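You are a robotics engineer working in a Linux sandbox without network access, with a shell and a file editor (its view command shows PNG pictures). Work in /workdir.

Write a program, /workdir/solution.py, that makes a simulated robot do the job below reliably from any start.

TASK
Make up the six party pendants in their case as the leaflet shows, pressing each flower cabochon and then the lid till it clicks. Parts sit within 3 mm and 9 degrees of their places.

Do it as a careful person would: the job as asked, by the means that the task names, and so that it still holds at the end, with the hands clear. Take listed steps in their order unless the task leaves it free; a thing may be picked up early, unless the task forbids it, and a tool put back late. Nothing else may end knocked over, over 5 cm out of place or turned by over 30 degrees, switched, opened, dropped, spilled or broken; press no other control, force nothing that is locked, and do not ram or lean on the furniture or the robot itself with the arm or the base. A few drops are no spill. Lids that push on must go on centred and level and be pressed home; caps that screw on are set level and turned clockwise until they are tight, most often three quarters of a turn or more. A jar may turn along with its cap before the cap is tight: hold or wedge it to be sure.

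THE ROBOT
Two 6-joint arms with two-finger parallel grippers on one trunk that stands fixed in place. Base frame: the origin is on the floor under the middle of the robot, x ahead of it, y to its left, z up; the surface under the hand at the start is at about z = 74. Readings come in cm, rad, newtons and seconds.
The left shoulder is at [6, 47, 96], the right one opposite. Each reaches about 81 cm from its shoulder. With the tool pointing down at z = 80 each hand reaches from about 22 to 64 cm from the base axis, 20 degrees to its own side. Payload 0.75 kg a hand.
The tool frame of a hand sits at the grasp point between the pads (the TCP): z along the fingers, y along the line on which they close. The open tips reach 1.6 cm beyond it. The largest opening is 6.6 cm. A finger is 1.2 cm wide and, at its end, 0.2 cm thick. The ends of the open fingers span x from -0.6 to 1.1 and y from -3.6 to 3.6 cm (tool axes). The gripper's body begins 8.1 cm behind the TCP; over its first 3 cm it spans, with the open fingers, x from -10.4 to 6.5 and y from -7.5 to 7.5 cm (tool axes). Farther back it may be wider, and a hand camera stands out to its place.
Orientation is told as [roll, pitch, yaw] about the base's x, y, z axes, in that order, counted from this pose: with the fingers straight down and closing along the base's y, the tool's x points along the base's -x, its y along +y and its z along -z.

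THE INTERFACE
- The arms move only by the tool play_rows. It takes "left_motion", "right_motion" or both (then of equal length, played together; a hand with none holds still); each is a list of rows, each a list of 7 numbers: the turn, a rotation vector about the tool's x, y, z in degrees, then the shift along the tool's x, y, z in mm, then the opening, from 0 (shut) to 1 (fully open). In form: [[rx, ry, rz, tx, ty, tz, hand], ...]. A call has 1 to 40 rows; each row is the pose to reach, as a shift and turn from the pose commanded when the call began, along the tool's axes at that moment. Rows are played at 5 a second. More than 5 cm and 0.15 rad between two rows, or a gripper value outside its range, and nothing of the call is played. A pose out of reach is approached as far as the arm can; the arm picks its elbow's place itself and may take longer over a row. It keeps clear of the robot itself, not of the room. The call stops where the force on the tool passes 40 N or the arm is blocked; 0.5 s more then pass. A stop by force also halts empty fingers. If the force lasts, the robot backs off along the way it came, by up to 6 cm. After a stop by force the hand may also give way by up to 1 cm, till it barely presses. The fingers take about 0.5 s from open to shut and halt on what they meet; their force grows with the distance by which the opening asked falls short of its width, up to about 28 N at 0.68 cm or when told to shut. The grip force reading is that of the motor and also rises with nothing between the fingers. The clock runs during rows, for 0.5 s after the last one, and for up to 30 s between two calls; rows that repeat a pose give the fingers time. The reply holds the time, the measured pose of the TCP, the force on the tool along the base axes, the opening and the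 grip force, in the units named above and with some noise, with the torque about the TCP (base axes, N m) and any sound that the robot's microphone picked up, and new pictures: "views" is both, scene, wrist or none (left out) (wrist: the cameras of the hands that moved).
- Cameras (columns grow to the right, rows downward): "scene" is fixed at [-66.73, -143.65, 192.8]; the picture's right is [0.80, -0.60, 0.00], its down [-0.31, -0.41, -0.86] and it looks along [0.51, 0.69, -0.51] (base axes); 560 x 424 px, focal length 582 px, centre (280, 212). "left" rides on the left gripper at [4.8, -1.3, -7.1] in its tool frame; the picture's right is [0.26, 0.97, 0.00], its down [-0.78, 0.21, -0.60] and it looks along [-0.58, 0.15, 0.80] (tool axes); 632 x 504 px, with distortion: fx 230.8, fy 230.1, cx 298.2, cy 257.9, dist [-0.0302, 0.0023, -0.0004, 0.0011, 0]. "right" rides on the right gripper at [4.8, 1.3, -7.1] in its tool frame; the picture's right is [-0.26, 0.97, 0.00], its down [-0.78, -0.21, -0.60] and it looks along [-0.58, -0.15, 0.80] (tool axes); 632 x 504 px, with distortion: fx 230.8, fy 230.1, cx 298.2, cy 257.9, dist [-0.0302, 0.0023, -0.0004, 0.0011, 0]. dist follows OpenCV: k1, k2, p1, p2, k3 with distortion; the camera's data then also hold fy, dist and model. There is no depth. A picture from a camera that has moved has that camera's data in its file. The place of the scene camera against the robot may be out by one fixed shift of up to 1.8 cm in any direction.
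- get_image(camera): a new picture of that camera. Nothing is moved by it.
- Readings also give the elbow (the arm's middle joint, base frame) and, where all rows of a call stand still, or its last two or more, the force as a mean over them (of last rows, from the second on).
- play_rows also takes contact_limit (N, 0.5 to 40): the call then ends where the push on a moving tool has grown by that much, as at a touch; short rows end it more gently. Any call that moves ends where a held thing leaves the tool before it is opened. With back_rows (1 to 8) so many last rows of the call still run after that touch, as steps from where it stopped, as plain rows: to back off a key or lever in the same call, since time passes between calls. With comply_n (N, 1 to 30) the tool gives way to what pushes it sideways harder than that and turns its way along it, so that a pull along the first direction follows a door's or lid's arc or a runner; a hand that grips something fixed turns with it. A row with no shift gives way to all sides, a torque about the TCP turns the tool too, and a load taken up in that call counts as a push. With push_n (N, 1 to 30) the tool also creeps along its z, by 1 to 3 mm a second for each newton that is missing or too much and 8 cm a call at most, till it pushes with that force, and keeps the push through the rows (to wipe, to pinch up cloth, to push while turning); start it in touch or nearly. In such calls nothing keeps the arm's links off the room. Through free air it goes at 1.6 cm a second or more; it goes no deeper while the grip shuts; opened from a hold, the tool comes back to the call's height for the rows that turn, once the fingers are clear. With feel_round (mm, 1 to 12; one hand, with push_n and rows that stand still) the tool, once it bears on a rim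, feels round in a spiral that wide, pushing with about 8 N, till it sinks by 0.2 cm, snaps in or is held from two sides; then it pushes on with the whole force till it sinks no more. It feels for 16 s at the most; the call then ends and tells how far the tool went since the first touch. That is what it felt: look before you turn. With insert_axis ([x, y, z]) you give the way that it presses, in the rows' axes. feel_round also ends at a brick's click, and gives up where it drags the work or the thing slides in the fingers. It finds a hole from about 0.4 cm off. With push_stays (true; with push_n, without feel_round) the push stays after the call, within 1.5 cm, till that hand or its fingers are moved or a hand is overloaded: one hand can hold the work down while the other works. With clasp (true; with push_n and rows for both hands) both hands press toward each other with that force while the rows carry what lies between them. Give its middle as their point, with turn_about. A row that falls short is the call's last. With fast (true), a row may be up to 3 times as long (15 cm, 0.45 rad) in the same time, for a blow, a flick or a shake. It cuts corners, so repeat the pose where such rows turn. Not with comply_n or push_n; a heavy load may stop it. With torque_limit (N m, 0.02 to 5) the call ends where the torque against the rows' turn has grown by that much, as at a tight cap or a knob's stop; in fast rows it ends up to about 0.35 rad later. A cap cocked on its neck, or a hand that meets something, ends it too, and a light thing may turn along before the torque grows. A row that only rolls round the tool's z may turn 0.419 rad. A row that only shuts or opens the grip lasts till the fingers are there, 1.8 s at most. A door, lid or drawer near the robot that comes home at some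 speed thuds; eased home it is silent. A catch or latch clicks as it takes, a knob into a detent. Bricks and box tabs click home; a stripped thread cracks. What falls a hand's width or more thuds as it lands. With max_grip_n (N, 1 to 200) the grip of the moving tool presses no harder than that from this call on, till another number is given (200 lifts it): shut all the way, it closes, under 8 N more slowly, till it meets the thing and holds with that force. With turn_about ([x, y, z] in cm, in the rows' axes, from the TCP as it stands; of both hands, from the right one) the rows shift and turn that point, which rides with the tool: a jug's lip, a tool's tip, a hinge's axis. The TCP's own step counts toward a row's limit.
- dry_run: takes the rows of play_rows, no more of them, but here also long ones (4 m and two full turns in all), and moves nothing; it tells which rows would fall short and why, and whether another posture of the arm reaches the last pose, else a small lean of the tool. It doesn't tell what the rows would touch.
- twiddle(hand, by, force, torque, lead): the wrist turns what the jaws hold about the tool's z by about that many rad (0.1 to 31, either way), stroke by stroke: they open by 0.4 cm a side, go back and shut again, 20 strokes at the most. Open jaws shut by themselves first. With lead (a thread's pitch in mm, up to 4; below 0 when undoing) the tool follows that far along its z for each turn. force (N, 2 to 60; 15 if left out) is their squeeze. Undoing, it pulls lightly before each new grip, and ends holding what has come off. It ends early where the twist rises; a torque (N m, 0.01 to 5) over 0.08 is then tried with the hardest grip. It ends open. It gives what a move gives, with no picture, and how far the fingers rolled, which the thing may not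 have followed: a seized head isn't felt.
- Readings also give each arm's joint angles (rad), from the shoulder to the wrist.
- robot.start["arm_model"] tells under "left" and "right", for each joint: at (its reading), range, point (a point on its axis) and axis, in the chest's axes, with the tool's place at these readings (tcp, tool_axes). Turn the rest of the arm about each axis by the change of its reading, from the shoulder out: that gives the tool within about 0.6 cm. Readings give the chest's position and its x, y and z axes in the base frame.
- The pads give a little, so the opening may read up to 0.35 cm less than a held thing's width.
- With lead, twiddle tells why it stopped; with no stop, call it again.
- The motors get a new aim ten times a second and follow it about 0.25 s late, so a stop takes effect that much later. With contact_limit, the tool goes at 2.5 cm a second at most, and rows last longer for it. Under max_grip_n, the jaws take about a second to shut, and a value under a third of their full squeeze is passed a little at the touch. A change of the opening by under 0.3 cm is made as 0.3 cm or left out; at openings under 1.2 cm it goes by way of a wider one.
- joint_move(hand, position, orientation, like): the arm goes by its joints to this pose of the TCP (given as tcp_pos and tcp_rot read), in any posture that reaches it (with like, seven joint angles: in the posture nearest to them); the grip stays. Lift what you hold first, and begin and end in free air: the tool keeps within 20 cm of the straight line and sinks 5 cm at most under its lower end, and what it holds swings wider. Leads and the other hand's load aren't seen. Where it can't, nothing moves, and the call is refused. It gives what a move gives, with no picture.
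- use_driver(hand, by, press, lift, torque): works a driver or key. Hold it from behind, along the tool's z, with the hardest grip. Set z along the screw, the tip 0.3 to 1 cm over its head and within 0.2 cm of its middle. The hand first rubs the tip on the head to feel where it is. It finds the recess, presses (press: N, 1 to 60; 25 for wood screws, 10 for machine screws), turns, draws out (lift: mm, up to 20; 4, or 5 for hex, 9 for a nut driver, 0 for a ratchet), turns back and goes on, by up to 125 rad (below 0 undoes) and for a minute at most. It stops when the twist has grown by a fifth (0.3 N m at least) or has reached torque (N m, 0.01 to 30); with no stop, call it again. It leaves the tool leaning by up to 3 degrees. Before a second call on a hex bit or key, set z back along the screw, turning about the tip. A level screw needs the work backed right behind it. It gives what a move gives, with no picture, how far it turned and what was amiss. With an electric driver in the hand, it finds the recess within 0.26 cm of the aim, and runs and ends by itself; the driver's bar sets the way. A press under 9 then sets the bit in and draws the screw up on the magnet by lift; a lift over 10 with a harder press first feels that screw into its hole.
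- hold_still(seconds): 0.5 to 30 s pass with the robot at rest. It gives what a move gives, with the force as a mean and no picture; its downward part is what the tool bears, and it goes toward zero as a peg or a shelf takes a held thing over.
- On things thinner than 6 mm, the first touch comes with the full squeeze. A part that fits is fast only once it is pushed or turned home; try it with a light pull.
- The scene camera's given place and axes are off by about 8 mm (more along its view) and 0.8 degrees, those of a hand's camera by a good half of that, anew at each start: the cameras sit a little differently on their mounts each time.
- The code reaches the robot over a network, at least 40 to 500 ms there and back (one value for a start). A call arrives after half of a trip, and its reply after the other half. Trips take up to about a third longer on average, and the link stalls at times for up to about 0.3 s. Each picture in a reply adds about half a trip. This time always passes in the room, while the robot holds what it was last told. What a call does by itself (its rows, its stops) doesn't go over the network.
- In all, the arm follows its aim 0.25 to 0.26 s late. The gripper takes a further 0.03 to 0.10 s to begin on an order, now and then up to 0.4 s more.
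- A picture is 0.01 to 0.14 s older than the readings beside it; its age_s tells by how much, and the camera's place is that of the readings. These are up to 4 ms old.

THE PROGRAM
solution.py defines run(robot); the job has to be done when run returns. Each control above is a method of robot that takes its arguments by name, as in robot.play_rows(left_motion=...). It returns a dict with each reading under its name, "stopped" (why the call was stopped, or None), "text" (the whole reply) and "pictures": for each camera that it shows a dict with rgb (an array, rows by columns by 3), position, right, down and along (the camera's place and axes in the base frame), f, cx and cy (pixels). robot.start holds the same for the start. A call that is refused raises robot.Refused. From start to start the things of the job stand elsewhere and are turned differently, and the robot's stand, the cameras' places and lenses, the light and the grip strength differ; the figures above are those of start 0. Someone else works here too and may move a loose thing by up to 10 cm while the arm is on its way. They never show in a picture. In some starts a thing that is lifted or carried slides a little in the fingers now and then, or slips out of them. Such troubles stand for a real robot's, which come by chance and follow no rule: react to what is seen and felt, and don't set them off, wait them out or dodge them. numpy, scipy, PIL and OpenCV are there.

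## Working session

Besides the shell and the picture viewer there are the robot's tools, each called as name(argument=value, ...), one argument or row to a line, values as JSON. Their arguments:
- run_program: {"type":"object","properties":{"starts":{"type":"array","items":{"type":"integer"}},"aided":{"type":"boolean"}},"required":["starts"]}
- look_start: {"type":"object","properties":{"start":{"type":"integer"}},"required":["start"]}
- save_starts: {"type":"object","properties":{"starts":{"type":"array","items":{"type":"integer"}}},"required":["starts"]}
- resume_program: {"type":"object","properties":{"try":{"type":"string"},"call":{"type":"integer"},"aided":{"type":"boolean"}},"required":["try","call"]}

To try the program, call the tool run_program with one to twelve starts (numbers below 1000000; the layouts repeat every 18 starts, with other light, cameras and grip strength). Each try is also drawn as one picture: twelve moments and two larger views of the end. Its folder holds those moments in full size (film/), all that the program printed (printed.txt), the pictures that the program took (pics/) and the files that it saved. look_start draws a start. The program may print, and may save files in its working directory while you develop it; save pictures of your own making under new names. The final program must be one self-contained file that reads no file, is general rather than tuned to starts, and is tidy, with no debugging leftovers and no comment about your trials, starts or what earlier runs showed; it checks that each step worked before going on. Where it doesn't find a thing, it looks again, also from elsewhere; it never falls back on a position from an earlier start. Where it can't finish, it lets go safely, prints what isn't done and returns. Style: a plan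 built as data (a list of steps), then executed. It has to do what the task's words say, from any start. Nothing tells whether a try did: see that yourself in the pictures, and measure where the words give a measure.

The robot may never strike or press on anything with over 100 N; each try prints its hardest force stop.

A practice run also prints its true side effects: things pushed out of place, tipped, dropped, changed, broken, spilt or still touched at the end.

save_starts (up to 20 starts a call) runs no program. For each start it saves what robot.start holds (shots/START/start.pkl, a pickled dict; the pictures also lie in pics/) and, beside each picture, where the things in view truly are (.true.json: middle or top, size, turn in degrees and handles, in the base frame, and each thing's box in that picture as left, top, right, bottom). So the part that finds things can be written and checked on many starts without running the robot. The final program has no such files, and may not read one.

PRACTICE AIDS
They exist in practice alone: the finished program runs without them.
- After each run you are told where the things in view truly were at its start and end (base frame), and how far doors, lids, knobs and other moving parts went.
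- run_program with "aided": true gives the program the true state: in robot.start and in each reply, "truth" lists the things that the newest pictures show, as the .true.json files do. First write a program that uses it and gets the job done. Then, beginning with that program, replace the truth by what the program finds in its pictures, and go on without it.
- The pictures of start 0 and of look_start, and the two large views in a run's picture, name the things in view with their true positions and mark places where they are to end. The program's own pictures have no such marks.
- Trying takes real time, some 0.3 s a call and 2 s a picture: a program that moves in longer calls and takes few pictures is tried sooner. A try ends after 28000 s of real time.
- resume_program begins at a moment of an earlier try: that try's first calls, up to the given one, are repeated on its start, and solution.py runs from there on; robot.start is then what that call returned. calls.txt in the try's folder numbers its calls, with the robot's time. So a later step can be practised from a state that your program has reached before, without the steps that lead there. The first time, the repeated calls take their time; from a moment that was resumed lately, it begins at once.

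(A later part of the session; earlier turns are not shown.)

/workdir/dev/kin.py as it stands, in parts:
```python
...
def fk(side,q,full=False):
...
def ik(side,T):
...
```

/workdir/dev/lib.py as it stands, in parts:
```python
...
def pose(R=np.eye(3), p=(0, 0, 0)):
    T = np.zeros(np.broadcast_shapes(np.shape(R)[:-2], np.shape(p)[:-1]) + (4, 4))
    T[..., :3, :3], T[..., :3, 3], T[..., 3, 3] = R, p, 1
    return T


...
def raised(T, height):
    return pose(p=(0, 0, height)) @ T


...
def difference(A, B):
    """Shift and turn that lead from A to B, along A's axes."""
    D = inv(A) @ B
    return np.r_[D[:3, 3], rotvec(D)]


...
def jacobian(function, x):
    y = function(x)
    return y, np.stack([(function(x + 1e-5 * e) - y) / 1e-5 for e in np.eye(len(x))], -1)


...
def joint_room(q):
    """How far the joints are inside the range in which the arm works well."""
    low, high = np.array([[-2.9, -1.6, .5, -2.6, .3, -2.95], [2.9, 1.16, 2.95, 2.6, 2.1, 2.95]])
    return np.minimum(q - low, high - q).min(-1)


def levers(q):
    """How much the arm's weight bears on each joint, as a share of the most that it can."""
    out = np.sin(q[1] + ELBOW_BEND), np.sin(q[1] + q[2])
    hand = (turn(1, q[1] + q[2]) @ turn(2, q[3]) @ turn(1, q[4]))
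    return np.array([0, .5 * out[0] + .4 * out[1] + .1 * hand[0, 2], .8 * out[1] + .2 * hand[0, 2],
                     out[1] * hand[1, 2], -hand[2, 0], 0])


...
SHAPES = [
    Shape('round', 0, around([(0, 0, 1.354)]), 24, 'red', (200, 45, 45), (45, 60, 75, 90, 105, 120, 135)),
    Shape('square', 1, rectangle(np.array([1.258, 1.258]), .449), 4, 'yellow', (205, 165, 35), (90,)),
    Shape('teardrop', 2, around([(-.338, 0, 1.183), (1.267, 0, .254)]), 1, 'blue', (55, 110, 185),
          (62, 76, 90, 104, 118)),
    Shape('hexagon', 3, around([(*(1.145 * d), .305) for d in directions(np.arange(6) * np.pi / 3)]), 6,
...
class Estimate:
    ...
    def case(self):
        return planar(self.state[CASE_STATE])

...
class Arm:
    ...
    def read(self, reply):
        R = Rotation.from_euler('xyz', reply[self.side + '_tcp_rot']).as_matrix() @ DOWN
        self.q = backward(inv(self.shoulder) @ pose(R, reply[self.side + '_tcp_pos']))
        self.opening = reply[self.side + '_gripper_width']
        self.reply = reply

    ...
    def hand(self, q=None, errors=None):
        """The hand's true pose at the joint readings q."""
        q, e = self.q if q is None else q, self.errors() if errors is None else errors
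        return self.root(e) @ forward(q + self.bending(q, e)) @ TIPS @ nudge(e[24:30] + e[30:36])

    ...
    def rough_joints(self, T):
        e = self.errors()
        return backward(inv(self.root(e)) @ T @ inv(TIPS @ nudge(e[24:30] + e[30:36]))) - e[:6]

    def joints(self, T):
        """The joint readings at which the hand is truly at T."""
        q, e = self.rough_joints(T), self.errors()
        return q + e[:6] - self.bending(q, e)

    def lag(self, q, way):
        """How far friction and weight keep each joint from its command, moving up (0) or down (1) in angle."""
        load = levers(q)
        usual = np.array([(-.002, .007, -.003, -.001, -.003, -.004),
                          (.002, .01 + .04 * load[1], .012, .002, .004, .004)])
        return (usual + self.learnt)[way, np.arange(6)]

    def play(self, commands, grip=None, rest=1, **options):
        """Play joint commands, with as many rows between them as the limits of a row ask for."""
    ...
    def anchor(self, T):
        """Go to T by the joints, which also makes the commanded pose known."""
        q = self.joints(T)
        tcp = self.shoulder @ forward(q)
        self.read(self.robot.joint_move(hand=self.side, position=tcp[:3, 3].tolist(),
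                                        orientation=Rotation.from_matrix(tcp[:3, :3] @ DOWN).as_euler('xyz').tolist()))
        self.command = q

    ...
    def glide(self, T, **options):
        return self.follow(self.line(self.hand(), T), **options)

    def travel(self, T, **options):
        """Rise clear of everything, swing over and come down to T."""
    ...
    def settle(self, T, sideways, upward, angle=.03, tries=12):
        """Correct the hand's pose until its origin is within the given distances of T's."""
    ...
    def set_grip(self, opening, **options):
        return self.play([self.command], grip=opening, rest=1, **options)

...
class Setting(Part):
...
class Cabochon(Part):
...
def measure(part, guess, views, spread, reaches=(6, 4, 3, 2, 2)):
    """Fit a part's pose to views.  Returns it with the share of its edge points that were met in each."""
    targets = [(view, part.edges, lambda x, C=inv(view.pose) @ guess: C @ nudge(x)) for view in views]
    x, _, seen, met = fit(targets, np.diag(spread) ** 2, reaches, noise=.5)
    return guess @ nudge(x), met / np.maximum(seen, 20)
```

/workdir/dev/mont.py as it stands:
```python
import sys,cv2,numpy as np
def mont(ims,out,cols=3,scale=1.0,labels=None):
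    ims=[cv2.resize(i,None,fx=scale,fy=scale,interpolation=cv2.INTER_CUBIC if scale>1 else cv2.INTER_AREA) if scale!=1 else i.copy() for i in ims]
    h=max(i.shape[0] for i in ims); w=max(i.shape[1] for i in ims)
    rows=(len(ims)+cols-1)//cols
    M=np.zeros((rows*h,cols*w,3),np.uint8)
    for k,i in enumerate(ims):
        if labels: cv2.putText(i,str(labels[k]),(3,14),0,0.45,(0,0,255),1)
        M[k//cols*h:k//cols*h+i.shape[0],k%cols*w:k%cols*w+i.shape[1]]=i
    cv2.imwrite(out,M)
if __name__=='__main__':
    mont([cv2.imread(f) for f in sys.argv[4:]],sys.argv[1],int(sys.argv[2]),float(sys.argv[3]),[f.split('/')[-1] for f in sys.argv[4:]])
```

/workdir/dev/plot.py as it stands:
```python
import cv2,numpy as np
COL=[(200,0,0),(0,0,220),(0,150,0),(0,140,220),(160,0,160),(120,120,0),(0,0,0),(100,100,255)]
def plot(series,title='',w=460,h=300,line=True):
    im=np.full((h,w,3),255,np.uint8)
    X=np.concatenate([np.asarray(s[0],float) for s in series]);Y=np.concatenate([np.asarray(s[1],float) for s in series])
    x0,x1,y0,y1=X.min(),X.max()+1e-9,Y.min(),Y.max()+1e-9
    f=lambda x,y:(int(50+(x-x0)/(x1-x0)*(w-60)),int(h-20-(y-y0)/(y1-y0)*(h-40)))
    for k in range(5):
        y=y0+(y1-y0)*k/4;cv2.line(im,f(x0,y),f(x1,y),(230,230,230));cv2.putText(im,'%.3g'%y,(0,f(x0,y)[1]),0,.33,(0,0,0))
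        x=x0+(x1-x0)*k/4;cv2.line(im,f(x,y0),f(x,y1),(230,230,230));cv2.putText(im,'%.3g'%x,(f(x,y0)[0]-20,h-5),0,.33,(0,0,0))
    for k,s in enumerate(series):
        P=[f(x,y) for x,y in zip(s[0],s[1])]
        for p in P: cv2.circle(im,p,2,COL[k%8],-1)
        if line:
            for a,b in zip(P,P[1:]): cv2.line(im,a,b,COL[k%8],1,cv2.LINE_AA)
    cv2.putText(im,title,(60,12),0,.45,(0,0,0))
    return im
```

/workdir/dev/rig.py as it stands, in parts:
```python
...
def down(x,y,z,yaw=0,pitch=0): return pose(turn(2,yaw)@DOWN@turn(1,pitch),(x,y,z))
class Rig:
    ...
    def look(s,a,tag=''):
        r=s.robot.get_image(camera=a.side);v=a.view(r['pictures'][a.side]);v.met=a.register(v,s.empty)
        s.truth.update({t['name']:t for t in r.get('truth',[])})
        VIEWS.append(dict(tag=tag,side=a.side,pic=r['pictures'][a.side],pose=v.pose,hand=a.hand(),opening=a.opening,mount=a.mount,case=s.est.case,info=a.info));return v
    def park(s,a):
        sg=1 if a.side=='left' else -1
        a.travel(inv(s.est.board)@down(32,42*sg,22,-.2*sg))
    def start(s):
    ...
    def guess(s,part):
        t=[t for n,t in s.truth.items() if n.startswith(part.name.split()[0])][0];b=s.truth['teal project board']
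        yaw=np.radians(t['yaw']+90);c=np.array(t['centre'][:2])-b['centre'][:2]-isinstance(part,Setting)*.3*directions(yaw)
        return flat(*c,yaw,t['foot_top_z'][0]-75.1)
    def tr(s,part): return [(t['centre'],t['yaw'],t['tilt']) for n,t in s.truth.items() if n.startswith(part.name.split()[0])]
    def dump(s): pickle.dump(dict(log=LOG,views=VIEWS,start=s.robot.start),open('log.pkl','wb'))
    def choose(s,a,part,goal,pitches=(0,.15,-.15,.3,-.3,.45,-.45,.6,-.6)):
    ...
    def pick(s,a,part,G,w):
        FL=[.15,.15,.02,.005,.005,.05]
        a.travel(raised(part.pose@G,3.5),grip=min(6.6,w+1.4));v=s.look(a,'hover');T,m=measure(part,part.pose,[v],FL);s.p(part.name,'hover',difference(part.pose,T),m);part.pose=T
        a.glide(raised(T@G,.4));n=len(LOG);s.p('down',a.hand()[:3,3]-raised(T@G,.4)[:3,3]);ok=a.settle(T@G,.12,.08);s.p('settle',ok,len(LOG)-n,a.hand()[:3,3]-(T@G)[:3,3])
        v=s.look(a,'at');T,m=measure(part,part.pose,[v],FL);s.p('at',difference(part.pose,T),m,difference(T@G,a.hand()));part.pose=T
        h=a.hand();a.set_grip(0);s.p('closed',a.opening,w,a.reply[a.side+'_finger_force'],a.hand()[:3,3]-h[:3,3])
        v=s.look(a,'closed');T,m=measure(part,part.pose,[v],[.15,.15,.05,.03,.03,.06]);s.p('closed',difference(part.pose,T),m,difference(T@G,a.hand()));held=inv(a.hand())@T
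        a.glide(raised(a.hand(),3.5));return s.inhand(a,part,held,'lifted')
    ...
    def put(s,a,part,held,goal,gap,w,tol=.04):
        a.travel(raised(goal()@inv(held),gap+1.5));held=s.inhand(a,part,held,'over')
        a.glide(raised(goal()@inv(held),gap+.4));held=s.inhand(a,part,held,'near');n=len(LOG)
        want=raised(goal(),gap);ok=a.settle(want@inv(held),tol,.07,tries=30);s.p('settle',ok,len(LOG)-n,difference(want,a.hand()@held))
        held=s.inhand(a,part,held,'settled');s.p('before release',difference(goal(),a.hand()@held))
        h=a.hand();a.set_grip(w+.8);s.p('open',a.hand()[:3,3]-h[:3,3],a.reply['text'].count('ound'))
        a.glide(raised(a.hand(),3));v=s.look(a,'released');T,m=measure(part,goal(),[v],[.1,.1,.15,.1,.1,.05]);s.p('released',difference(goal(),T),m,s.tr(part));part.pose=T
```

```bash
cd /workdir; cat runs/009_start2/out.txt | sed 's/array//g; s/np.False_/F/g;s/np.True_/T/g'; cat > dev/sv.py <<'E'
import sys,pickle
sys.path.insert(0,'/workdir/dev')
from mont import *
V=pickle.load(open(f'runs/{sys.argv[1]}/log.pkl','rb'))['views'];tags=sys.argv[2].split(',')
V=[(k,v) for k,v in enumerate(V) if v['tag'] in tags or str(k) in tags]
mont([v['pic']['rgb'][120:320,190:420,::-1] for k,v in V],'pics/a.png',int(sys.argv[3]) if len(sys.argv)>3 else 6,float(sys.argv[4]) if len(sys.argv)>4 else 1.35,[f"{k} {v['tag']}" for k,v in V])
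E
python3 dev/sv.py 009_start2 hover,at,closed,lifted,settled,released
```

```text
mount True
mount True
(T, 0, ([146, 164]), ([125, 159])) [-1.221  0.429  0.022]
(T, 0, ([105, 181]), ([ 94, 179])) [ 0.424 -0.172 -0.075]
(F, 0, ([159, 476]), ([132, 443])) [ 0.151 -0.008 -0.013]
(F, 0, ([ 90, 146]), ([ 79, 132])) [-0.055  0.031  0.002]
(F, 0, ([170,  93]), ([150,  85])) [-0.076  0.042 -0.006]
(T, 0, ([143, 179]), ([130, 173])) [ 0.118 -0.061 -0.179]
(T, 0, ([ 89, 199]), ([ 82, 193])) [-0.098 -0.024 -0.05 ]
(F, 0, ([162, 475]), ([144, 447])) [ 0.019 -0.075  0.01 ]
(F, 0, ([ 80, 131]), ([ 74, 130])) [ 0.01  -0.016 -0.041]
(F, 0, ([160,  78]), ([146,  72])) [-0.01  -0.045  0.045]
----- round setting 0
round setting hover [-0.01   0.033  0.008 -0.    -0.    -0.002] [0.939]
down [-0.07  -0.015  0.1  ]
settle True 1 [ 0.049 -0.04  -0.012]
at [ 0.017 -0.004 -0.005 -0.002  0.002 -0.004] [0.901] [-0.057  0.029  0.008  0.005  0.    -0.002]
closed 3.09 3.2074584180530925 31.9 [ 0.143 -0.051 -0.   ]
closed [ 0.123  0.104  0.012 -0.002  0.008 -0.005] [0.855] [-0.076  0.004  0.031 -0.005 -0.005 -0.005]
lifted [-0.017  0.002 -0.013 -0.001  0.014 -0.   ] [0.852] 3.09 (F, 0, ([ 74, 164]), ([ 64, 129]))
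over [ 0.01  -0.006 -0.024  0.    -0.01   0.   ] [0.984] 3.09 (F, 0, ([37, 55]), ([36, 52]))
near [ 0.012 -0.002 -0.011 -0.001 -0.007  0.007] [0.922] 3.09 (F, 0, ([34, 51]), ([33, 51]))
settle False 30 [ 0.036 -0.014 -0.076 -0.    -0.006  0.006]
settled [ 0.005 -0.007 -0.013 -0.007  0.003 -0.004] [0.896] 3.09 (F, 0, ([33, 50]), ([32, 50]))
before release [ 0.045 -0.026  0.53  -0.008 -0.003  0.002]
open [-0.   -0.01  0.  ] 0
released [ 0.015 -0.01  -0.025  0.004  0.    -0.001] [0.959] [([47.0, 18.0, 76.3], -90.0, 0)]
----- square setting 0
square setting hover [ 0.032 -0.065  0.017 -0.001  0.002 -0.001] [0.892]
down [ 0.094 -0.155  0.316]
settle True 2 [-0.032 -0.05   0.041]
at [-0.013  0.002  0.009  0.     0.005 -0.002] [0.816] [ 0.055 -0.015 -0.046 -0.003  0.006 -0.007]
closed 2.89 3.0158204059865867 32.1 [ 0.    0.01 -0.01]
closed [ 0.     0.014  0.02  -0.006  0.026  0.008] [0.822] [ 0.045  0.012 -0.017  0.003  0.032 -0.   ]
lifted [ 0.009  0.006 -0.005  0.01  -0.011  0.002] [0.726] 2.89 (F, 0, ([57, 38]), ([51, 36]))
over [-0.012 -0.017 -0.016 -0.012 -0.016 -0.006] [0.959] 2.89 (F, 0, ([ 21, 312]), ([  4, 283]))
near [-0.007 -0.005 -0.009 -0.004  0.005  0.002] [0.945] 2.89 (F, 0, ([ 20, 284]), ([ 20, 253]))
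settle True 3 [ 0.003 -0.012  0.047 -0.004  0.008  0.002]
settled [-0.006  0.001 -0.003  0.004  0.004 -0.002] [0.945] 2.89 (F, 0, ([ 20, 283]), ([ 20, 254]))
before release [-0.022 -0.057  0.676 -0.001  0.011  0.   ]
open [-0.009 -0.073  0.01 ] 0
released [ 0.015 -0.079 -0.031 -0.012 -0.015 -0.   ] [1.] [([47.0, 12.3, 76.3], -90.0, 0)]
----- teardrop setting 0
teardrop setting hover [ 0.013  0.024 -0.001 -0.001 -0.001  0.008] [0.958]
down [-0.001  0.046  0.212]
settle False 12 [ 0.15  -0.079 -0.089]
at [ 0.009 -0.012 -0.004  0.001  0.001  0.005] [0.8] [ 0.169  0.013  0.094 -0.001  0.003  0.005]
closed 2.75 2.8655268157731233 32.2 [-0.088  0.084 -0.001]
closed [-0.078 -0.003  0.013 -0.008  0.007 -0.005] [0.792] [ 0.119  0.002  0.102  0.005  0.008 -0.   ]
lifted [ 0.008  0.003 -0.001 -0.004  0.004  0.004] [0.714] 2.75 (F, 0, ([ 89, 194]), ([ 84, 169]))
over [-0.011 -0.013 -0.011  0.032 -0.059  0.016] [0.935] 2.75 (F, 0, ([ 82, 113]), ([74, 98]))
near [0.01  0.01  0.016 0.003 0.002 0.004] [0.949] 2.75 (F, 0, ([64, 97]), ([37, 90]))
settle True 10 [-0.013  0.008  0.067  0.003  0.007 -0.001]
settled [ 0.006  0.005  0.01  -0.001 -0.001 -0.004] [0.948] 2.75 (F, 0, ([42, 92]), ([38, 85]))
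before release [-0.05   0.025  0.65   0.003  0.007 -0.006]
open [-0.114  0.063 -0.05 ] 0
released [ 0.025  0.056 -0.039 -0.004  0.002 -0.027] [1.] [([47.0, 6.9, 76.3], -92.0, 0)]
```

View /workdir/pics/a.png

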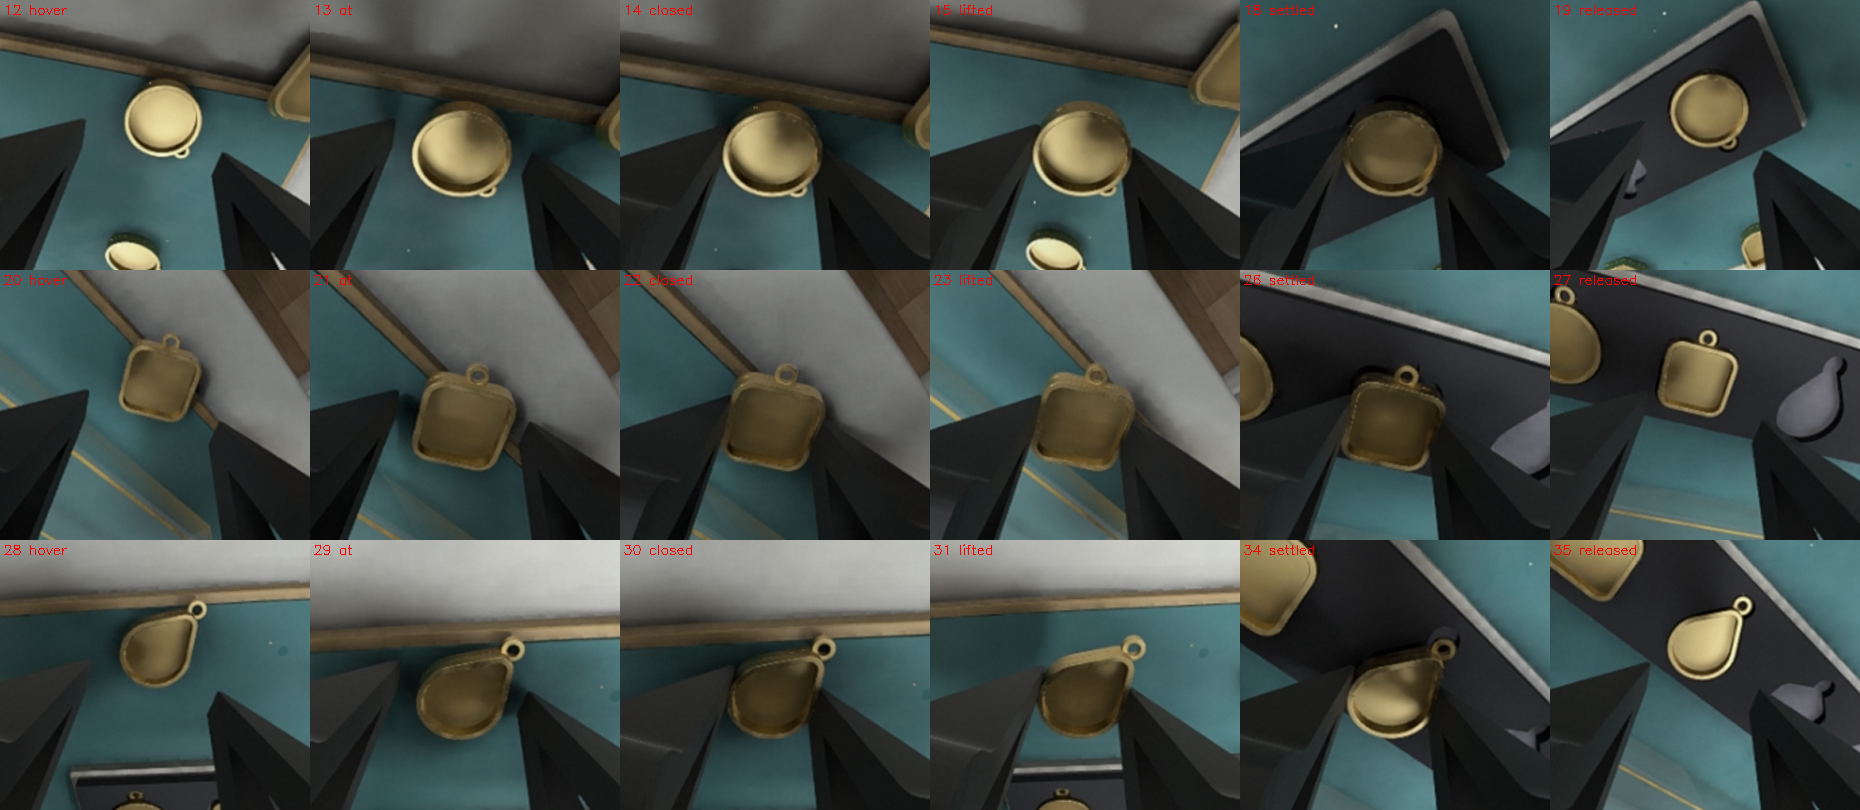

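```bash
cd /workdir; python3 - <<'E'
s=open('dev/rig.py').read()
s=s.replace("r=s.robot.get_image(camera=a.side);v=","h=a.hand();a.play([a.command],rest=0,views='wrist');r=a.reply;s.crept=a.hand()[:3,3]-h[:3,3];v=")
s=s.replace("s.p('before release',","s.p('crept',s.crept,'before release',")
s+='''    def press(s,a,part,force,pitch_opts=(0,.15,-.15,.3,-.3,.45,-.45)):
        best=None
        for yaw in np.arange(0,6.28,.26):
            for pt in pitch_opts:
                T=down(*part.pose[:2,3],part.pose[2,3]+1.1+.417*abs(np.sin(pt)),yaw,pt);room=joint_room(a.rough_joints(T));c=abs(pt)-.3*min(room,.3)
                if room>.03 and(best is None or c<best[0]):best=c,T,pt
        T=best[1];a.travel(raised(T,1.5),grip=0);a.glide(raised(T,.4));a.settle(raised(T,.3),.12,.15);s.look(a,'prepress');s.p('press pitch',best[2])
        for f in force:
            a.play([a.command]*8,rest=0,push_n=f);t=a.reply['text'].split('\\n')
            s.p(f,difference(pose(p=T[:3,3]),pose(p=a.hand()[:3,3]))[:3],a.reply[a.side+'_force'],a.reply['stopped'],[l for l in t if not l.startswith(('left','right','chest'))],set(a.reply)-set(s.robot.start))
        a.play([a.joints(raised(a.hand(),3))]);a.anchor(raised(T,4));a.set_grip(5)
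        v=s.look(a,'pressed');T,m=measure(part,part.pose,[v],[.1,.1,.15,.1,.1,.05]);s.p('pressed',difference(part.pose,T),m,s.tr(part));part.pose=T
'''
open('dev/rig.py','w').write(s)
E
cat > solution.py <<'E'
import sys
sys.path.insert(0,'/workdir/dev')
from rig import *
def run(robot):
  r=Rig(robot)
  try:
    r.start();L,R=r.arms['left'],r.arms['right']
    for k,a,a2,off in((3,L,R,0),(2,L,R,.15)):
        p=Setting(SHAPES[k]);p.pose=r.guess(p);goal=lambda:r.est.case@p.shape.recess
        _,G,w,B,pt=r.choose(a,p,goal());r.p('-----',p.name,pt)
        held=r.pick(a,p,G,w);r.empty.remove(p.shape);r.put(a,p,held,goal,.62,w);r.park(a)
        c=Cabochon(SHAPES[k]);c.pose=r.guess(c);a=a2
        b=r.choose(a,c,raised(p.pose,.3))
        if b is None: r.p('no grasp');continue
        _,G,w,B,pt=b;r.p('-----',c.name,pt)
        held=r.pick(a,c,G,w);r.put(a,c,held,lambda:pose(p=(off,0,0))@B,.62,w)
        r.press(a,c,(5,10,16,22,28));r.p('setting',r.tr(p));r.park(a)
  finally: r.dump()
E
```

```text
(no output)
```

run_program(
  starts=[2],
  aided=true,
)

```text
start 2: the program ran to its end; ended at 441 s after 235 calls; force stops 1, the hardest at 40 N; side effects: none; picture: runs/010_start2/film.png
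truly, at the start (base frame, cm): round pendant setting middle [51.5, 35.9, 75.5], turned -139.0 degrees; square pendant setting middle [28.9, 11.9, 75.5], turned 122.0 degrees; teardrop pendant setting middle [56.8, 16.2, 75.5], turned -136.0 degrees; hexagon pendant setting middle [55.0, 7.0, 75.5], turned -122.0 degrees; oval pendant setting middle [51.7, 27.1, 75.5], turned -125.0 degrees; triangle pendant setting middle [57.2, 39.1, 75.0], turned 3.0 degrees; red flower cabochon middle [30.4, -26.3, 75.7], turned -175.0 degrees; yellow flower cabochon middle [32.0, -19.4, 75.7], turned 139.0 degrees; blue flower cabochon middle [57.0, -10.3, 75.7], turned -105.0 degrees; pink flower cabochon middle [52.8, -3.2, 75.7], turned -99.0 degrees; purple flower cabochon middle [45.6, -29.9, 75.7], turned 55.0 degrees; green flower cabochon middle [57.6, -16.2, 75.7], turned -77.0 degrees; clear pendant case lid middle [36.0, 4.0, 76.2], turned -90.0 degrees; teal project board middle [43.5, 4.0, 74.5], turned -90.0 degrees; long pendant case middle [47.0, 4.0, 75.8], turned -90.0 degrees
truly, at the end (base frame, cm): round pendant setting middle [51.5, 35.9, 75.5], turned -139.0 degrees; square pendant setting middle [28.9, 12.0, 75.5], turned 122.0 degrees; teardrop pendant setting middle [45.0, 4.1, 76.3], turned -91.0 degrees; hexagon pendant setting middle [45.0, -1.4, 76.3], turned -91.0 degrees; oval pendant setting middle [51.8, 27.2, 75.5], turned -125.0 degrees; triangle pendant setting middle [57.2, 39.2, 75.0], turned 3.0 degrees; red flower cabochon middle [30.4, -26.3, 75.7], turned -175.0 degrees; yellow flower cabochon middle [32.0, -19.4, 75.7], turned 139.0 degrees; blue flower cabochon middle [44.7, 4.1, 76.9], turned -93.0 degrees; pink flower cabochon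 middle [44.7, -1.4, 76.9], turned -91.0 degrees; purple flower cabochon middle [45.6, -29.9, 75.7], turned 55.0 degrees; green flower cabochon middle [57.6, -16.2, 75.7], turned -77.0 degrees; clear pendant case lid middle [36.0, 4.0, 76.2], turned -90.0 degrees
```

```bash
cd /workdir; d=$(ls runs | tail -1); tail -n +13 runs/$d/out.txt | sed 's/array//g; s/np.False_/F/g;s/np.True_/T/g' | grep -v "^hover\|^at \|^over\|^near\|^down"; python3 dev/sv.py $d closed,settled,released,prepress,pressed
```

```text
----- hexagon setting -0.3
hexagon setting hover [ 0.021  0.067  0.007 -0.001  0.    -0.009] [0.988]
settle True 1 [-0.066  0.044 -0.049]
closed 2.99 3.093076178732977 32.5 [ 0.036 -0.035 -0.03 ]
closed [ 0.069  0.004 -0.002 -0.004 -0.004  0.003] [1.] [ 0.117  0.002  0.031 -0.004  0.004  0.006]
lifted [ 0.013  0.005 -0.012 -0.     0.001  0.002] [1.] 2.99 (F, 0, ([ 30, 136]), ([ 18, 128]))
settle True 18 [-0.018 -0.033 -0.004  0.004 -0.006  0.01 ]
settled [ 0.011 -0.001 -0.006 -0.     0.009 -0.008] [1.] 2.99 (F, 0, ([ 31, 367]), ([ 26, 316]))
crept [-0.   -0.    0.02] before release [ 0.001 -0.036  0.634  0.004  0.004  0.002]
open [0. 0. 0.] 0
released [-0.044 -0.017 -0.017 -0.003  0.013 -0.02 ] [0.988] [([47.0, 1.2, 76.3], -91.0, 0)]
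----- pink cabochon -0.3
pink cabochon hover [ 0.029  0.01   0.003 -0.001 -0.     0.008] [1.]
settle True 2 [-0.087 -0.001  0.042]
closed 2.48 2.5650761786958127 32.0 [ 0.01 -0.01  0.  ]
closed [-0.02   0.008  0.012 -0.004  0.004  0.01 ] [1.] [ 0.008  0.012 -0.087  0.     0.    -0.003]
lifted [-0.009  0.007  0.005  0.013  0.001  0.004] [0.974] 2.48 (F, 0, ([ 28, 151]), ([ 25, 139]))
settle True 13 [ 0.015 -0.034  0.018 -0.007  0.005  0.008]
settled [ 0.     0.005 -0.004  0.007  0.007  0.004] [1.] 2.48 (F, 0, ([ 41, 122]), ([ 33, 112]))
crept [ 0.02 -0.02  0.  ] before release [ 0.026 -0.027  0.619  0.001  0.012  0.012]
open [-0.012 -0.001 -0.051] 0
released [-0.096 -0.125  0.128  0.118 -0.081 -0.003] [0.746] [([46.6, 1.1, 76.9], -93.0, 0)]
press pitch 0.3
5 [0.709 0.596 0.089] [-14.8, -18.9, 4.1] None ['t: 236.0'] {'left_mean force', 'right_mean force', "right joints allow a turn about the tool's z of"}
10 [ 1.922  1.189 -0.928] [-18.1, -23.9, 10.5] None ['t: 238.5'] {'left_mean force', 'right_mean force', "right joints allow a turn about the tool's z of"}
16 [ 2.421  1.732 -0.945] [-11.3, -12.2, 15.2] None ['t: 241.2'] {'left_mean force', 'right_mean force', "right joints allow a turn about the tool's z of"}
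22 [ 3.02   2.427 -0.939] [-20.5, -24.6, 22.2] None ['t: 243.8'] {'left_mean force', 'right_mean force', "right joints allow a turn about the tool's z of"}
28 [ 3.018  2.653 -0.915] [-2.5, -3.4, 0.7] stopped in row 2 (right hand): the force on the tool passed its limit at 40 N (the readings are from after the stop); the commanded pose is now the measured one ['t: 245.1', 'stops so far: 1, the hardest at 40 N', 'stopped in row 2 (right hand): the force on the tool passed its limit at 40 N (the readings are from after the stop); the commanded pose is now the measured one'] {'stopped in row 2 (right hand)', 'right_mean force', 'left_mean force', "right joints allow a turn about the tool's z of", 'stops so far'}
pressed [-0.123 -0.01   0.225  0.022  0.002 -0.029] [0.143] [([45.8, 0.1, 76.9], -93.0, 0)]
setting [([46.1, 0.1, 76.3], -93.0, 0)]
----- teardrop setting 0
teardrop setting hover [ 0.053  0.016 -0.003 -0.001  0.     0.008] [0.918]
settle True 0 [ 0.047  0.056 -0.063]
closed 2.75 2.8655268157731233 31.9 [ 0.038  0.032 -0.143]
closed [ 0.043  0.14  -0.009  0.007  0.002 -0.007] [0.863] [-0.031  0.018  0.183 -0.008 -0.001 -0.016]
lifted [ 0.015  0.001  0.004 -0.004  0.006  0.004] [0.767] 2.75 (F, 0, ([ 58, 148]), ([ 58, 134]))
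settle False 30 [ 0.022 -0.034 -0.196  0.     0.013 -0.   ]
settled [-0.003  0.003 -0.002  0.001  0.003 -0.002] [0.917] 2.75 (F, 0, ([ 24, 264]), ([ 19, 239]))
crept [0. 0. 0.] before release [-0.004 -0.027  0.409  0.001  0.015 -0.003]
open [ 0.006 -0.001  0.22 ] 0
released [ 0.016 -0.032 -0.043 -0.013 -0.011 -0.003] [0.938] [([46.2, 5.7, 76.3], -91.0, 0)]
----- blue cabochon 0.45
blue cabochon hover [-0.025 -0.044  0.008  0.     0.     0.004] [0.6]
settle False 12 [-0.12  -0.089  0.097]
closed 2.24 2.3375268157731233 31.8 [-0.021  0.024  0.001]
closed [ 0.01  -0.026  0.017  0.005  0.005 -0.004] [0.667] [-0.096 -0.008 -0.149 -0.004 -0.004 -0.017]
lifted [ 0.018  0.001 -0.033  0.001 -0.01   0.006] [0.643] 2.24 (F, 0, ([ 61, 128]), ([ 56, 112]))
settle True 1 [ 0.022 -0.022  0.001 -0.011  0.003  0.026]
settled [ 0.007 -0.026 -0.059 -0.015 -0.031 -0.003] [0.977] 2.24 (F, 0, ([  2, 212]), ([  2, 207]))
crept [-0.    0.01 -0.  ] before release [ 0.007 -0.049  0.561 -0.026 -0.027  0.024]
open [0.041 0.106 0.048] 0
released [-0.145 -0.008  0.108  0.013 -0.039 -0.014] [1.] [([46.0, 5.7, 76.9], -93.0, 0)]
press pitch -0.45
5 [0.295 0.345 0.117] [-15.7, -22.1, 7.8] None ['t: 422.5', 'stops so far: 1, the hardest at 40 N'] {'left_mean force', 'right_mean force', "right joints allow a turn about the tool's z of", 'stops so far'}
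10 [0.74  0.851 0.053] [-15.4, -21.9, 12.6] None ['t: 425.1', 'stops so far: 1, the hardest at 40 N'] {'left_mean force', 'right_mean force', "right joints allow a turn about the tool's z of", 'stops so far'}
16 [ 1.272  1.64  -0.875] [-16.9, -22.9, 15.4] None ['t: 427.6', 'stops so far: 1, the hardest at 40 N'] {'left_mean force', 'right_mean force', "right joints allow a turn about the tool's z of", 'stops so far'}
22 [ 1.689  2.159 -0.846] [-17.6, -23.3, 20.1] None ['t: 429.8', 'stops so far: 1, the hardest at 40 N'] {'right hand out of reach, approached as far as the arm can', 'right_mean force', 'left_mean force', "right joints allow a turn about the tool's z of", 'stops so far'}
28 [ 1.704  2.17  -0.845] [-9.1, -12.4, 22.1] None ['t: 430.9', 'stops so far: 1, the hardest at 40 N'] {'right hand out of reach, approached as far as the arm can', "right joints allow a turn about the tool's z of", 'stops so far'}
pressed [ 0.016 -0.084 -0.103  0.049  0.005  0.007] [0.137] [([44.7, 4.1, 76.9], -93.0, 0)]
setting [([45.0, 4.1, 76.3], -91.0, 0)]
```

View /workdir/pics/a.png

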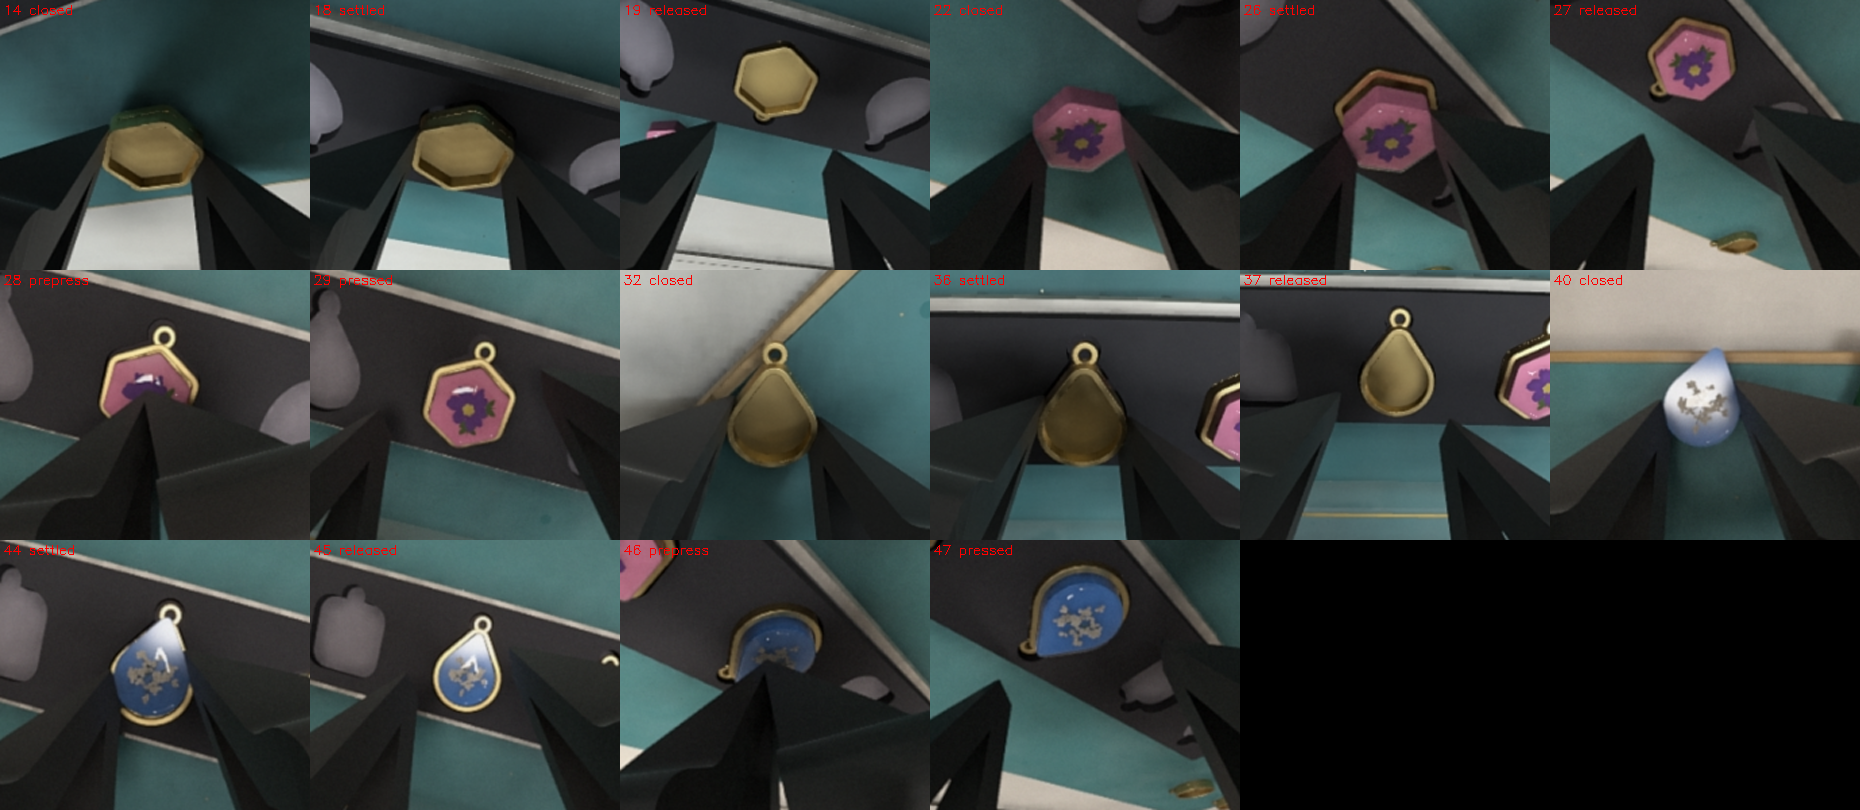

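```bash
cd /workdir; cat > dev/k9.py <<'E'
import pickle,sys
sys.path.insert(0,'dev')
import kin
from lib import *
from plot import plot
from mont import mont
np.set_printoptions(precision=3,suppress=True,linewidth=170)
ims=[]
for run in ['005_start2','005_start6']:
  log=pickle.load(open(f'runs/{run}/log.pkl','rb'))['log']
  E=[];Tq=[]
  for e in log:
    s=e['side'];r=e['rep']
    if e['kind'] in('via','jm'):continue
    q=kin.ik(s,kin.read(r,s));c=kin.ik(s,e['C']);J=kin.fk(s,q,True)[1].copy();J[:3]/=100
    E.append(q-c);Tq.append(J.T@np.r_[r[s+'_force'],r[s+'_torque']])
  E=np.array(E);Tq=np.array(Tq)
  for j in range(6): ims.append(plot([(E[:,j]*1e3,Tq[:,j])],f'j{j} tau vs q-c',310,230,False))
LG=[e for r in('009_start2','010_start2') for e in pickle.load(open(f'runs/{r}/log.pkl','rb'))['log']]
for j in range(6):
    ser=[]
    for w in(0,1):
        X=[e for e in LG if e['way'][j]==w and (e['moving'] is None or e['moving'][j]) and abs(e['q0'][j]-e['goal'][j])>.015]
        ser.append(([levers(e['q'])[j] if j in(1,2,3,4) else e['q'][j] for e in X],[1e3*(e['q']-e['c'])[j] for e in X]))
    ims.append(plot(ser,f'lag j{j} big moves',310,230,False))
for j in range(3):
  for w in(0,1):
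    X=[e for e in LG if e['way'][j]==w and e['moving'] is not None and e['moving'][j]]
    ims.append(plot([([1e3*(e['goal']-e['q0'])[j] for e in X],[1e3*(e['q']-e['q0'])[j] for e in X])],f'j{j} got vs wanted way{w}',310,230,False))
mont(ims,'pics/a.png',6)
E
python3 dev/k9.py
```

```text
(no output)
```

View /workdir/pics/a.png

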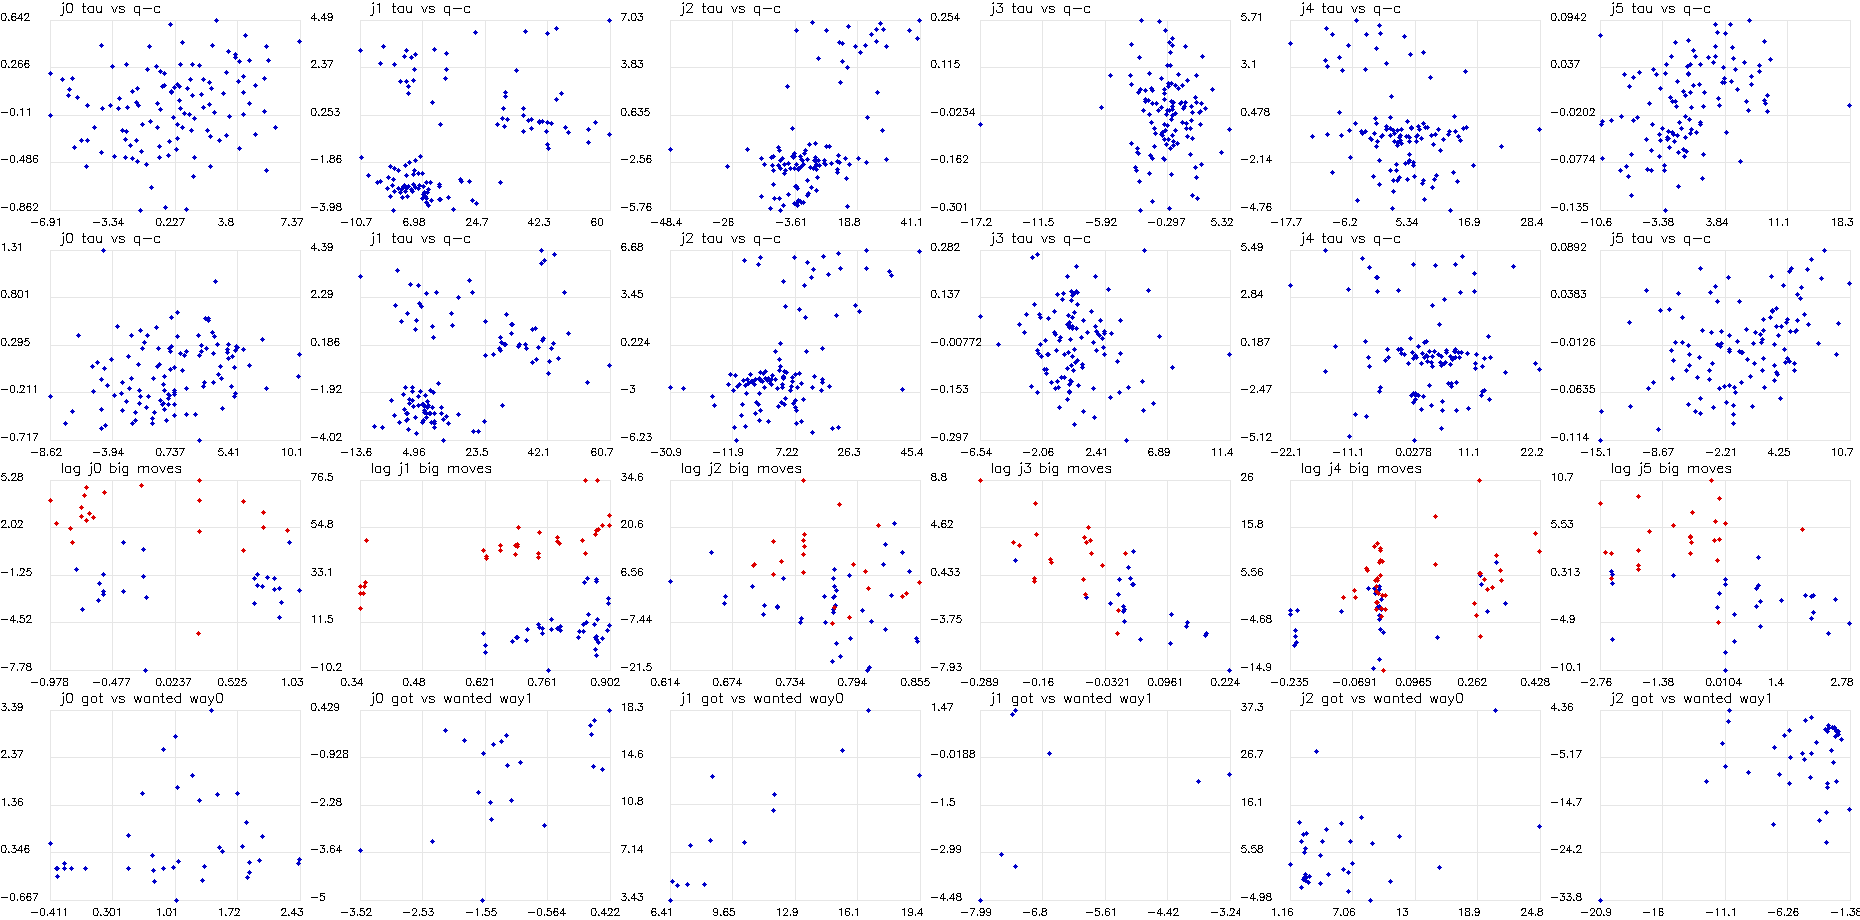

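```bash
cd /workdir; grep -n "push_n" runs/010_start2/calls.txt | cut -c1-150 | head -3; sed -n 118,128p runs/010_start2/calls.txt | cut -c1-120; python3 - <<'E'
s=open('dev/rig.py').read()
a=s.index("        for f in force:");b=s.index("        a.play([a.joints(raised(a.hand(),3))])")
s=s[:a]+'''        K=np.array([43,265,227,10.4,37,10.4])*100;q0=a.joints(T);J=jacobian(lambda q:a.hand(q)[:3,3],q0)[1];way=(J[2]>0).astype(int);side=np.zeros(3)
        for f in force:
            c=a.joints(pose(p=side)@T)-np.where(np.arange(6)==1,a.lag(q0,way),0)-J[2]*f/K
            a.play([c],rest=2);t=a.reply['text'].split('\\n');d=a.hand()[:3,3]-T[:3,3];side[:2]-=.7*d[:2]
            s.p(f,d,side[:2],a.reply[a.side+'_force'],a.reply['stopped'],[l for l in t[1:] if not l.startswith(('left','right','chest'))],{k:a.reply[k] for k in set(a.reply)-set(s.robot.start) if 'left' not in k and 'right' not in k})
            if a.reply['stopped']: break
'''+s[b:]
open('dev/rig.py','w').write(s)
E
```

```text
118 225.1 s play_rows
119 226.2 s play_rows
120 227.4 s play_rows
121 228.5 s play_rows
122 229.7 s play_rows
123 230.8 s play_rows
124 232.0 s play_rows
125 233.2 s play_rows
126 236.0 s play_rows
127 238.5 s play_rows
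128 241.2 s play_rows
```

```bash
cd /workdir; cat > solution.py <<'E'
import sys
sys.path.insert(0,'/workdir/dev')
from rig import *
def run(robot):
  r=Rig(robot)
  try:
    r.start();L,R=r.arms['left'],r.arms['right']
    for k,a,a2,off in((3,L,R,.25),(4,L,R,.0)):
        p=Setting(SHAPES[k]);p.pose=r.guess(p);goal=lambda:pose(p=(0,.15*(k==4),0))@r.est.case@p.shape.recess
        _,G,w,B,pt=r.choose(a,p,goal());r.p('-----',p.name,pt)
        held=r.pick(a,p,G,w);r.empty.remove(p.shape);r.put(a,p,held,goal,.62,w,.06);r.park(a)
        c=Cabochon(SHAPES[k]);c.pose=r.guess(c);a=a2
        b=r.choose(a,c,raised(p.pose,.4))
        if b is None: r.p('no grasp');continue
        _,G,w,B,pt=b;r.p('-----',c.name,pt)
        held=r.pick(a,c,G,w);r.put(a,c,held,lambda:pose(p=(off,0,0))@B,.52,w,.06)
        r.press(a,c,range(0,36,3));r.p('setting',r.tr(p));r.park(a)
  finally: r.dump()
E
cat > dev/o.sh <<'E'
#!/bin/bash
cd /workdir; d=${1:-$(ls runs | tail -1)}; tail -n +13 runs/$d/out.txt | sed 's/array//g; s/np.False_/F/g;s/np.True_/T/g' | grep -v "hover\|^at \|^over\|^near\|^down\|^closed\|^lifted\|^settled"
E
chmod +x dev/o.sh
```

```text
(no output)
```

run_program(
  starts=[2],
  aided=true,
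)

```text
start 2: the program crashed; ended at 279 s after 151 calls; force stops 1, the hardest at 40 N; side effects: none; picture: runs/011_start2/film.png
truly, at the start (base frame, cm): round pendant setting middle [51.5, 35.9, 75.5], turned -139.0 degrees; square pendant setting middle [28.9, 11.9, 75.5], turned 122.0 degrees; teardrop pendant setting middle [56.8, 16.2, 75.5], turned -136.0 degrees; hexagon pendant setting middle [55.0, 7.0, 75.5], turned -122.0 degrees; oval pendant setting middle [51.7, 27.1, 75.5], turned -125.0 degrees; triangle pendant setting middle [57.2, 39.1, 75.0], turned 3.0 degrees; red flower cabochon middle [30.4, -26.3, 75.7], turned -175.0 degrees; yellow flower cabochon middle [32.0, -19.4, 75.7], turned 139.0 degrees; blue flower cabochon middle [57.0, -10.3, 75.7], turned -105.0 degrees; pink flower cabochon middle [52.8, -3.2, 75.7], turned -99.0 degrees; purple flower cabochon middle [45.6, -29.9, 75.7], turned 55.0 degrees; green flower cabochon middle [57.6, -16.2, 75.7], turned -77.0 degrees; clear pendant case lid middle [36.0, 4.0, 76.2], turned -90.0 degrees; teal project board middle [43.5, 4.0, 74.5], turned -90.0 degrees; long pendant case middle [47.0, 4.0, 75.8], turned -90.0 degrees
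truly, at the end (base frame, cm): round pendant setting middle [51.5, 35.9, 75.5], turned -139.0 degrees; square pendant setting middle [28.8, 11.9, 75.5], turned 122.0 degrees; teardrop pendant setting middle [56.8, 16.2, 75.5], turned -136.0 degrees; hexagon pendant setting middle [47.0, 1.3, 76.3], turned -90.0 degrees; oval pendant setting middle [51.7, 27.1, 75.5], turned -125.0 degrees; triangle pendant setting middle [57.2, 39.1, 75.0], turned 3.0 degrees; red flower cabochon middle [30.4, -26.3, 75.7], turned -175.0 degrees; yellow flower cabochon middle [32.0, -19.4, 75.7], turned 139.0 degrees; blue flower cabochon middle [57.0, -10.3, 75.7], turned -104.0 degrees; pink flower cabochon middle [46.7, 1.3, 76.8], turned -89.0 degrees; purple flower cabochon middle [45.6, -29.9, 75.7], turned 55.0 degrees; green flower cabochon middle [57.6, -16.2, 75.7], turned -77.0 degrees; clear pendant case lid middle [36.0, 4.0, 76.2], turned -90.0 degrees
Traceback (most recent call last):
  File "solution.py", line 10, in run
    _,G,w,B,pt=r.choose(a,p,goal());r.p('-----',p.name,pt)
    ^^^^^^^^^^
TypeError: cannot unpack non-iterable NoneType object
```

```bash
cd /workdir; dev/o.sh | cut -c1-260
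```

```text
----- hexagon setting -0.3
settle True 1 [-0.039  0.059  0.038]
settle True 15 [ 0.019 -0.053 -0.012 -0.     0.002  0.007]
crept [0. 0. 0.] before release [ 0.029 -0.065  0.625 -0.002  0.007  0.003]
open [ 0.025 -0.095  0.04 ] 0
released [-0.061 -0.065 -0.025  0.001  0.006 -0.007] [0.988] [([47.0, 1.1, 76.3], -90.0, 0)]
----- pink cabochon -0.3
settle False 12 [ 0.083  0.067 -0.147]
settle True 20 [ 0.035 -0.027  0.022  0.004  0.001 -0.012]
crept [-0.    0.01  0.  ] before release [ 0.019  0.002  0.549 -0.008 -0.002 -0.012]
open [0.079 0.094 0.032] 0
released [-0.28  -0.008  0.195  0.106 -0.019  0.049] [0.897] [([46.7, 1.3, 76.9], -88.0, 0)]
press pitch 0.3
0 [-0.109 -0.105 -0.167] [0.076 0.073] [-9.4, -13.3, 4.2] None [] {}
3 [-0.134 -0.066 -0.19 ] [0.17  0.119] [-12.2, -18.5, 6.0] None [] {}
6 [-0.156 -0.052 -0.284] [0.279 0.156] [-7.3, -10.3, 12.4] None [] {}
9 [-0.153 -0.061 -0.292] [0.386 0.198] [-6.7, -10.5, 14.5] None [] {}
12 [-0.113 -0.087 -0.303] [0.465 0.259] [-10.0, -16.2, 15.3] None ['heard: snap'] {'heard': 'snap'}
15 [-0.124 -0.093 -0.305] [0.551 0.325] [-8.6, -14.0, 16.8] None [] {}
18 [-0.131 -0.097 -0.314] [0.643 0.392] [-11.7, -17.5, 21.2] None [] {}
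21 [-0.122 -0.111 -0.32 ] [0.729 0.47 ] [-1.0, -3.2, 27.2] None [] {}
24 [-0.134 -0.104 -0.316] [0.823 0.543] [-12.5, -19.9, 26.7] None [] {}
27 [-0.13  -0.123 -0.31 ] [0.914 0.63 ] [-6.1, -11.6, 30.3] None [] {}
30 [-0.249  0.001 -0.31 ] [1.089 0.629] [-8.3, -11.8, -1.0] stopped in row 3 (right hand): the force on the tool passed its limit at 40 N (the readings are from after the stop); the commanded pose is now the measured one ['stops so far: 1, the hardest at 40 N'
pressed [ 0.09   0.071  0.202 -0.224 -0.023 -0.017] [0.333] [([46.7, 1.3, 76.8], -89.0, 0)]
setting [([47.0, 1.3, 76.3], -90.0, 0)]
```

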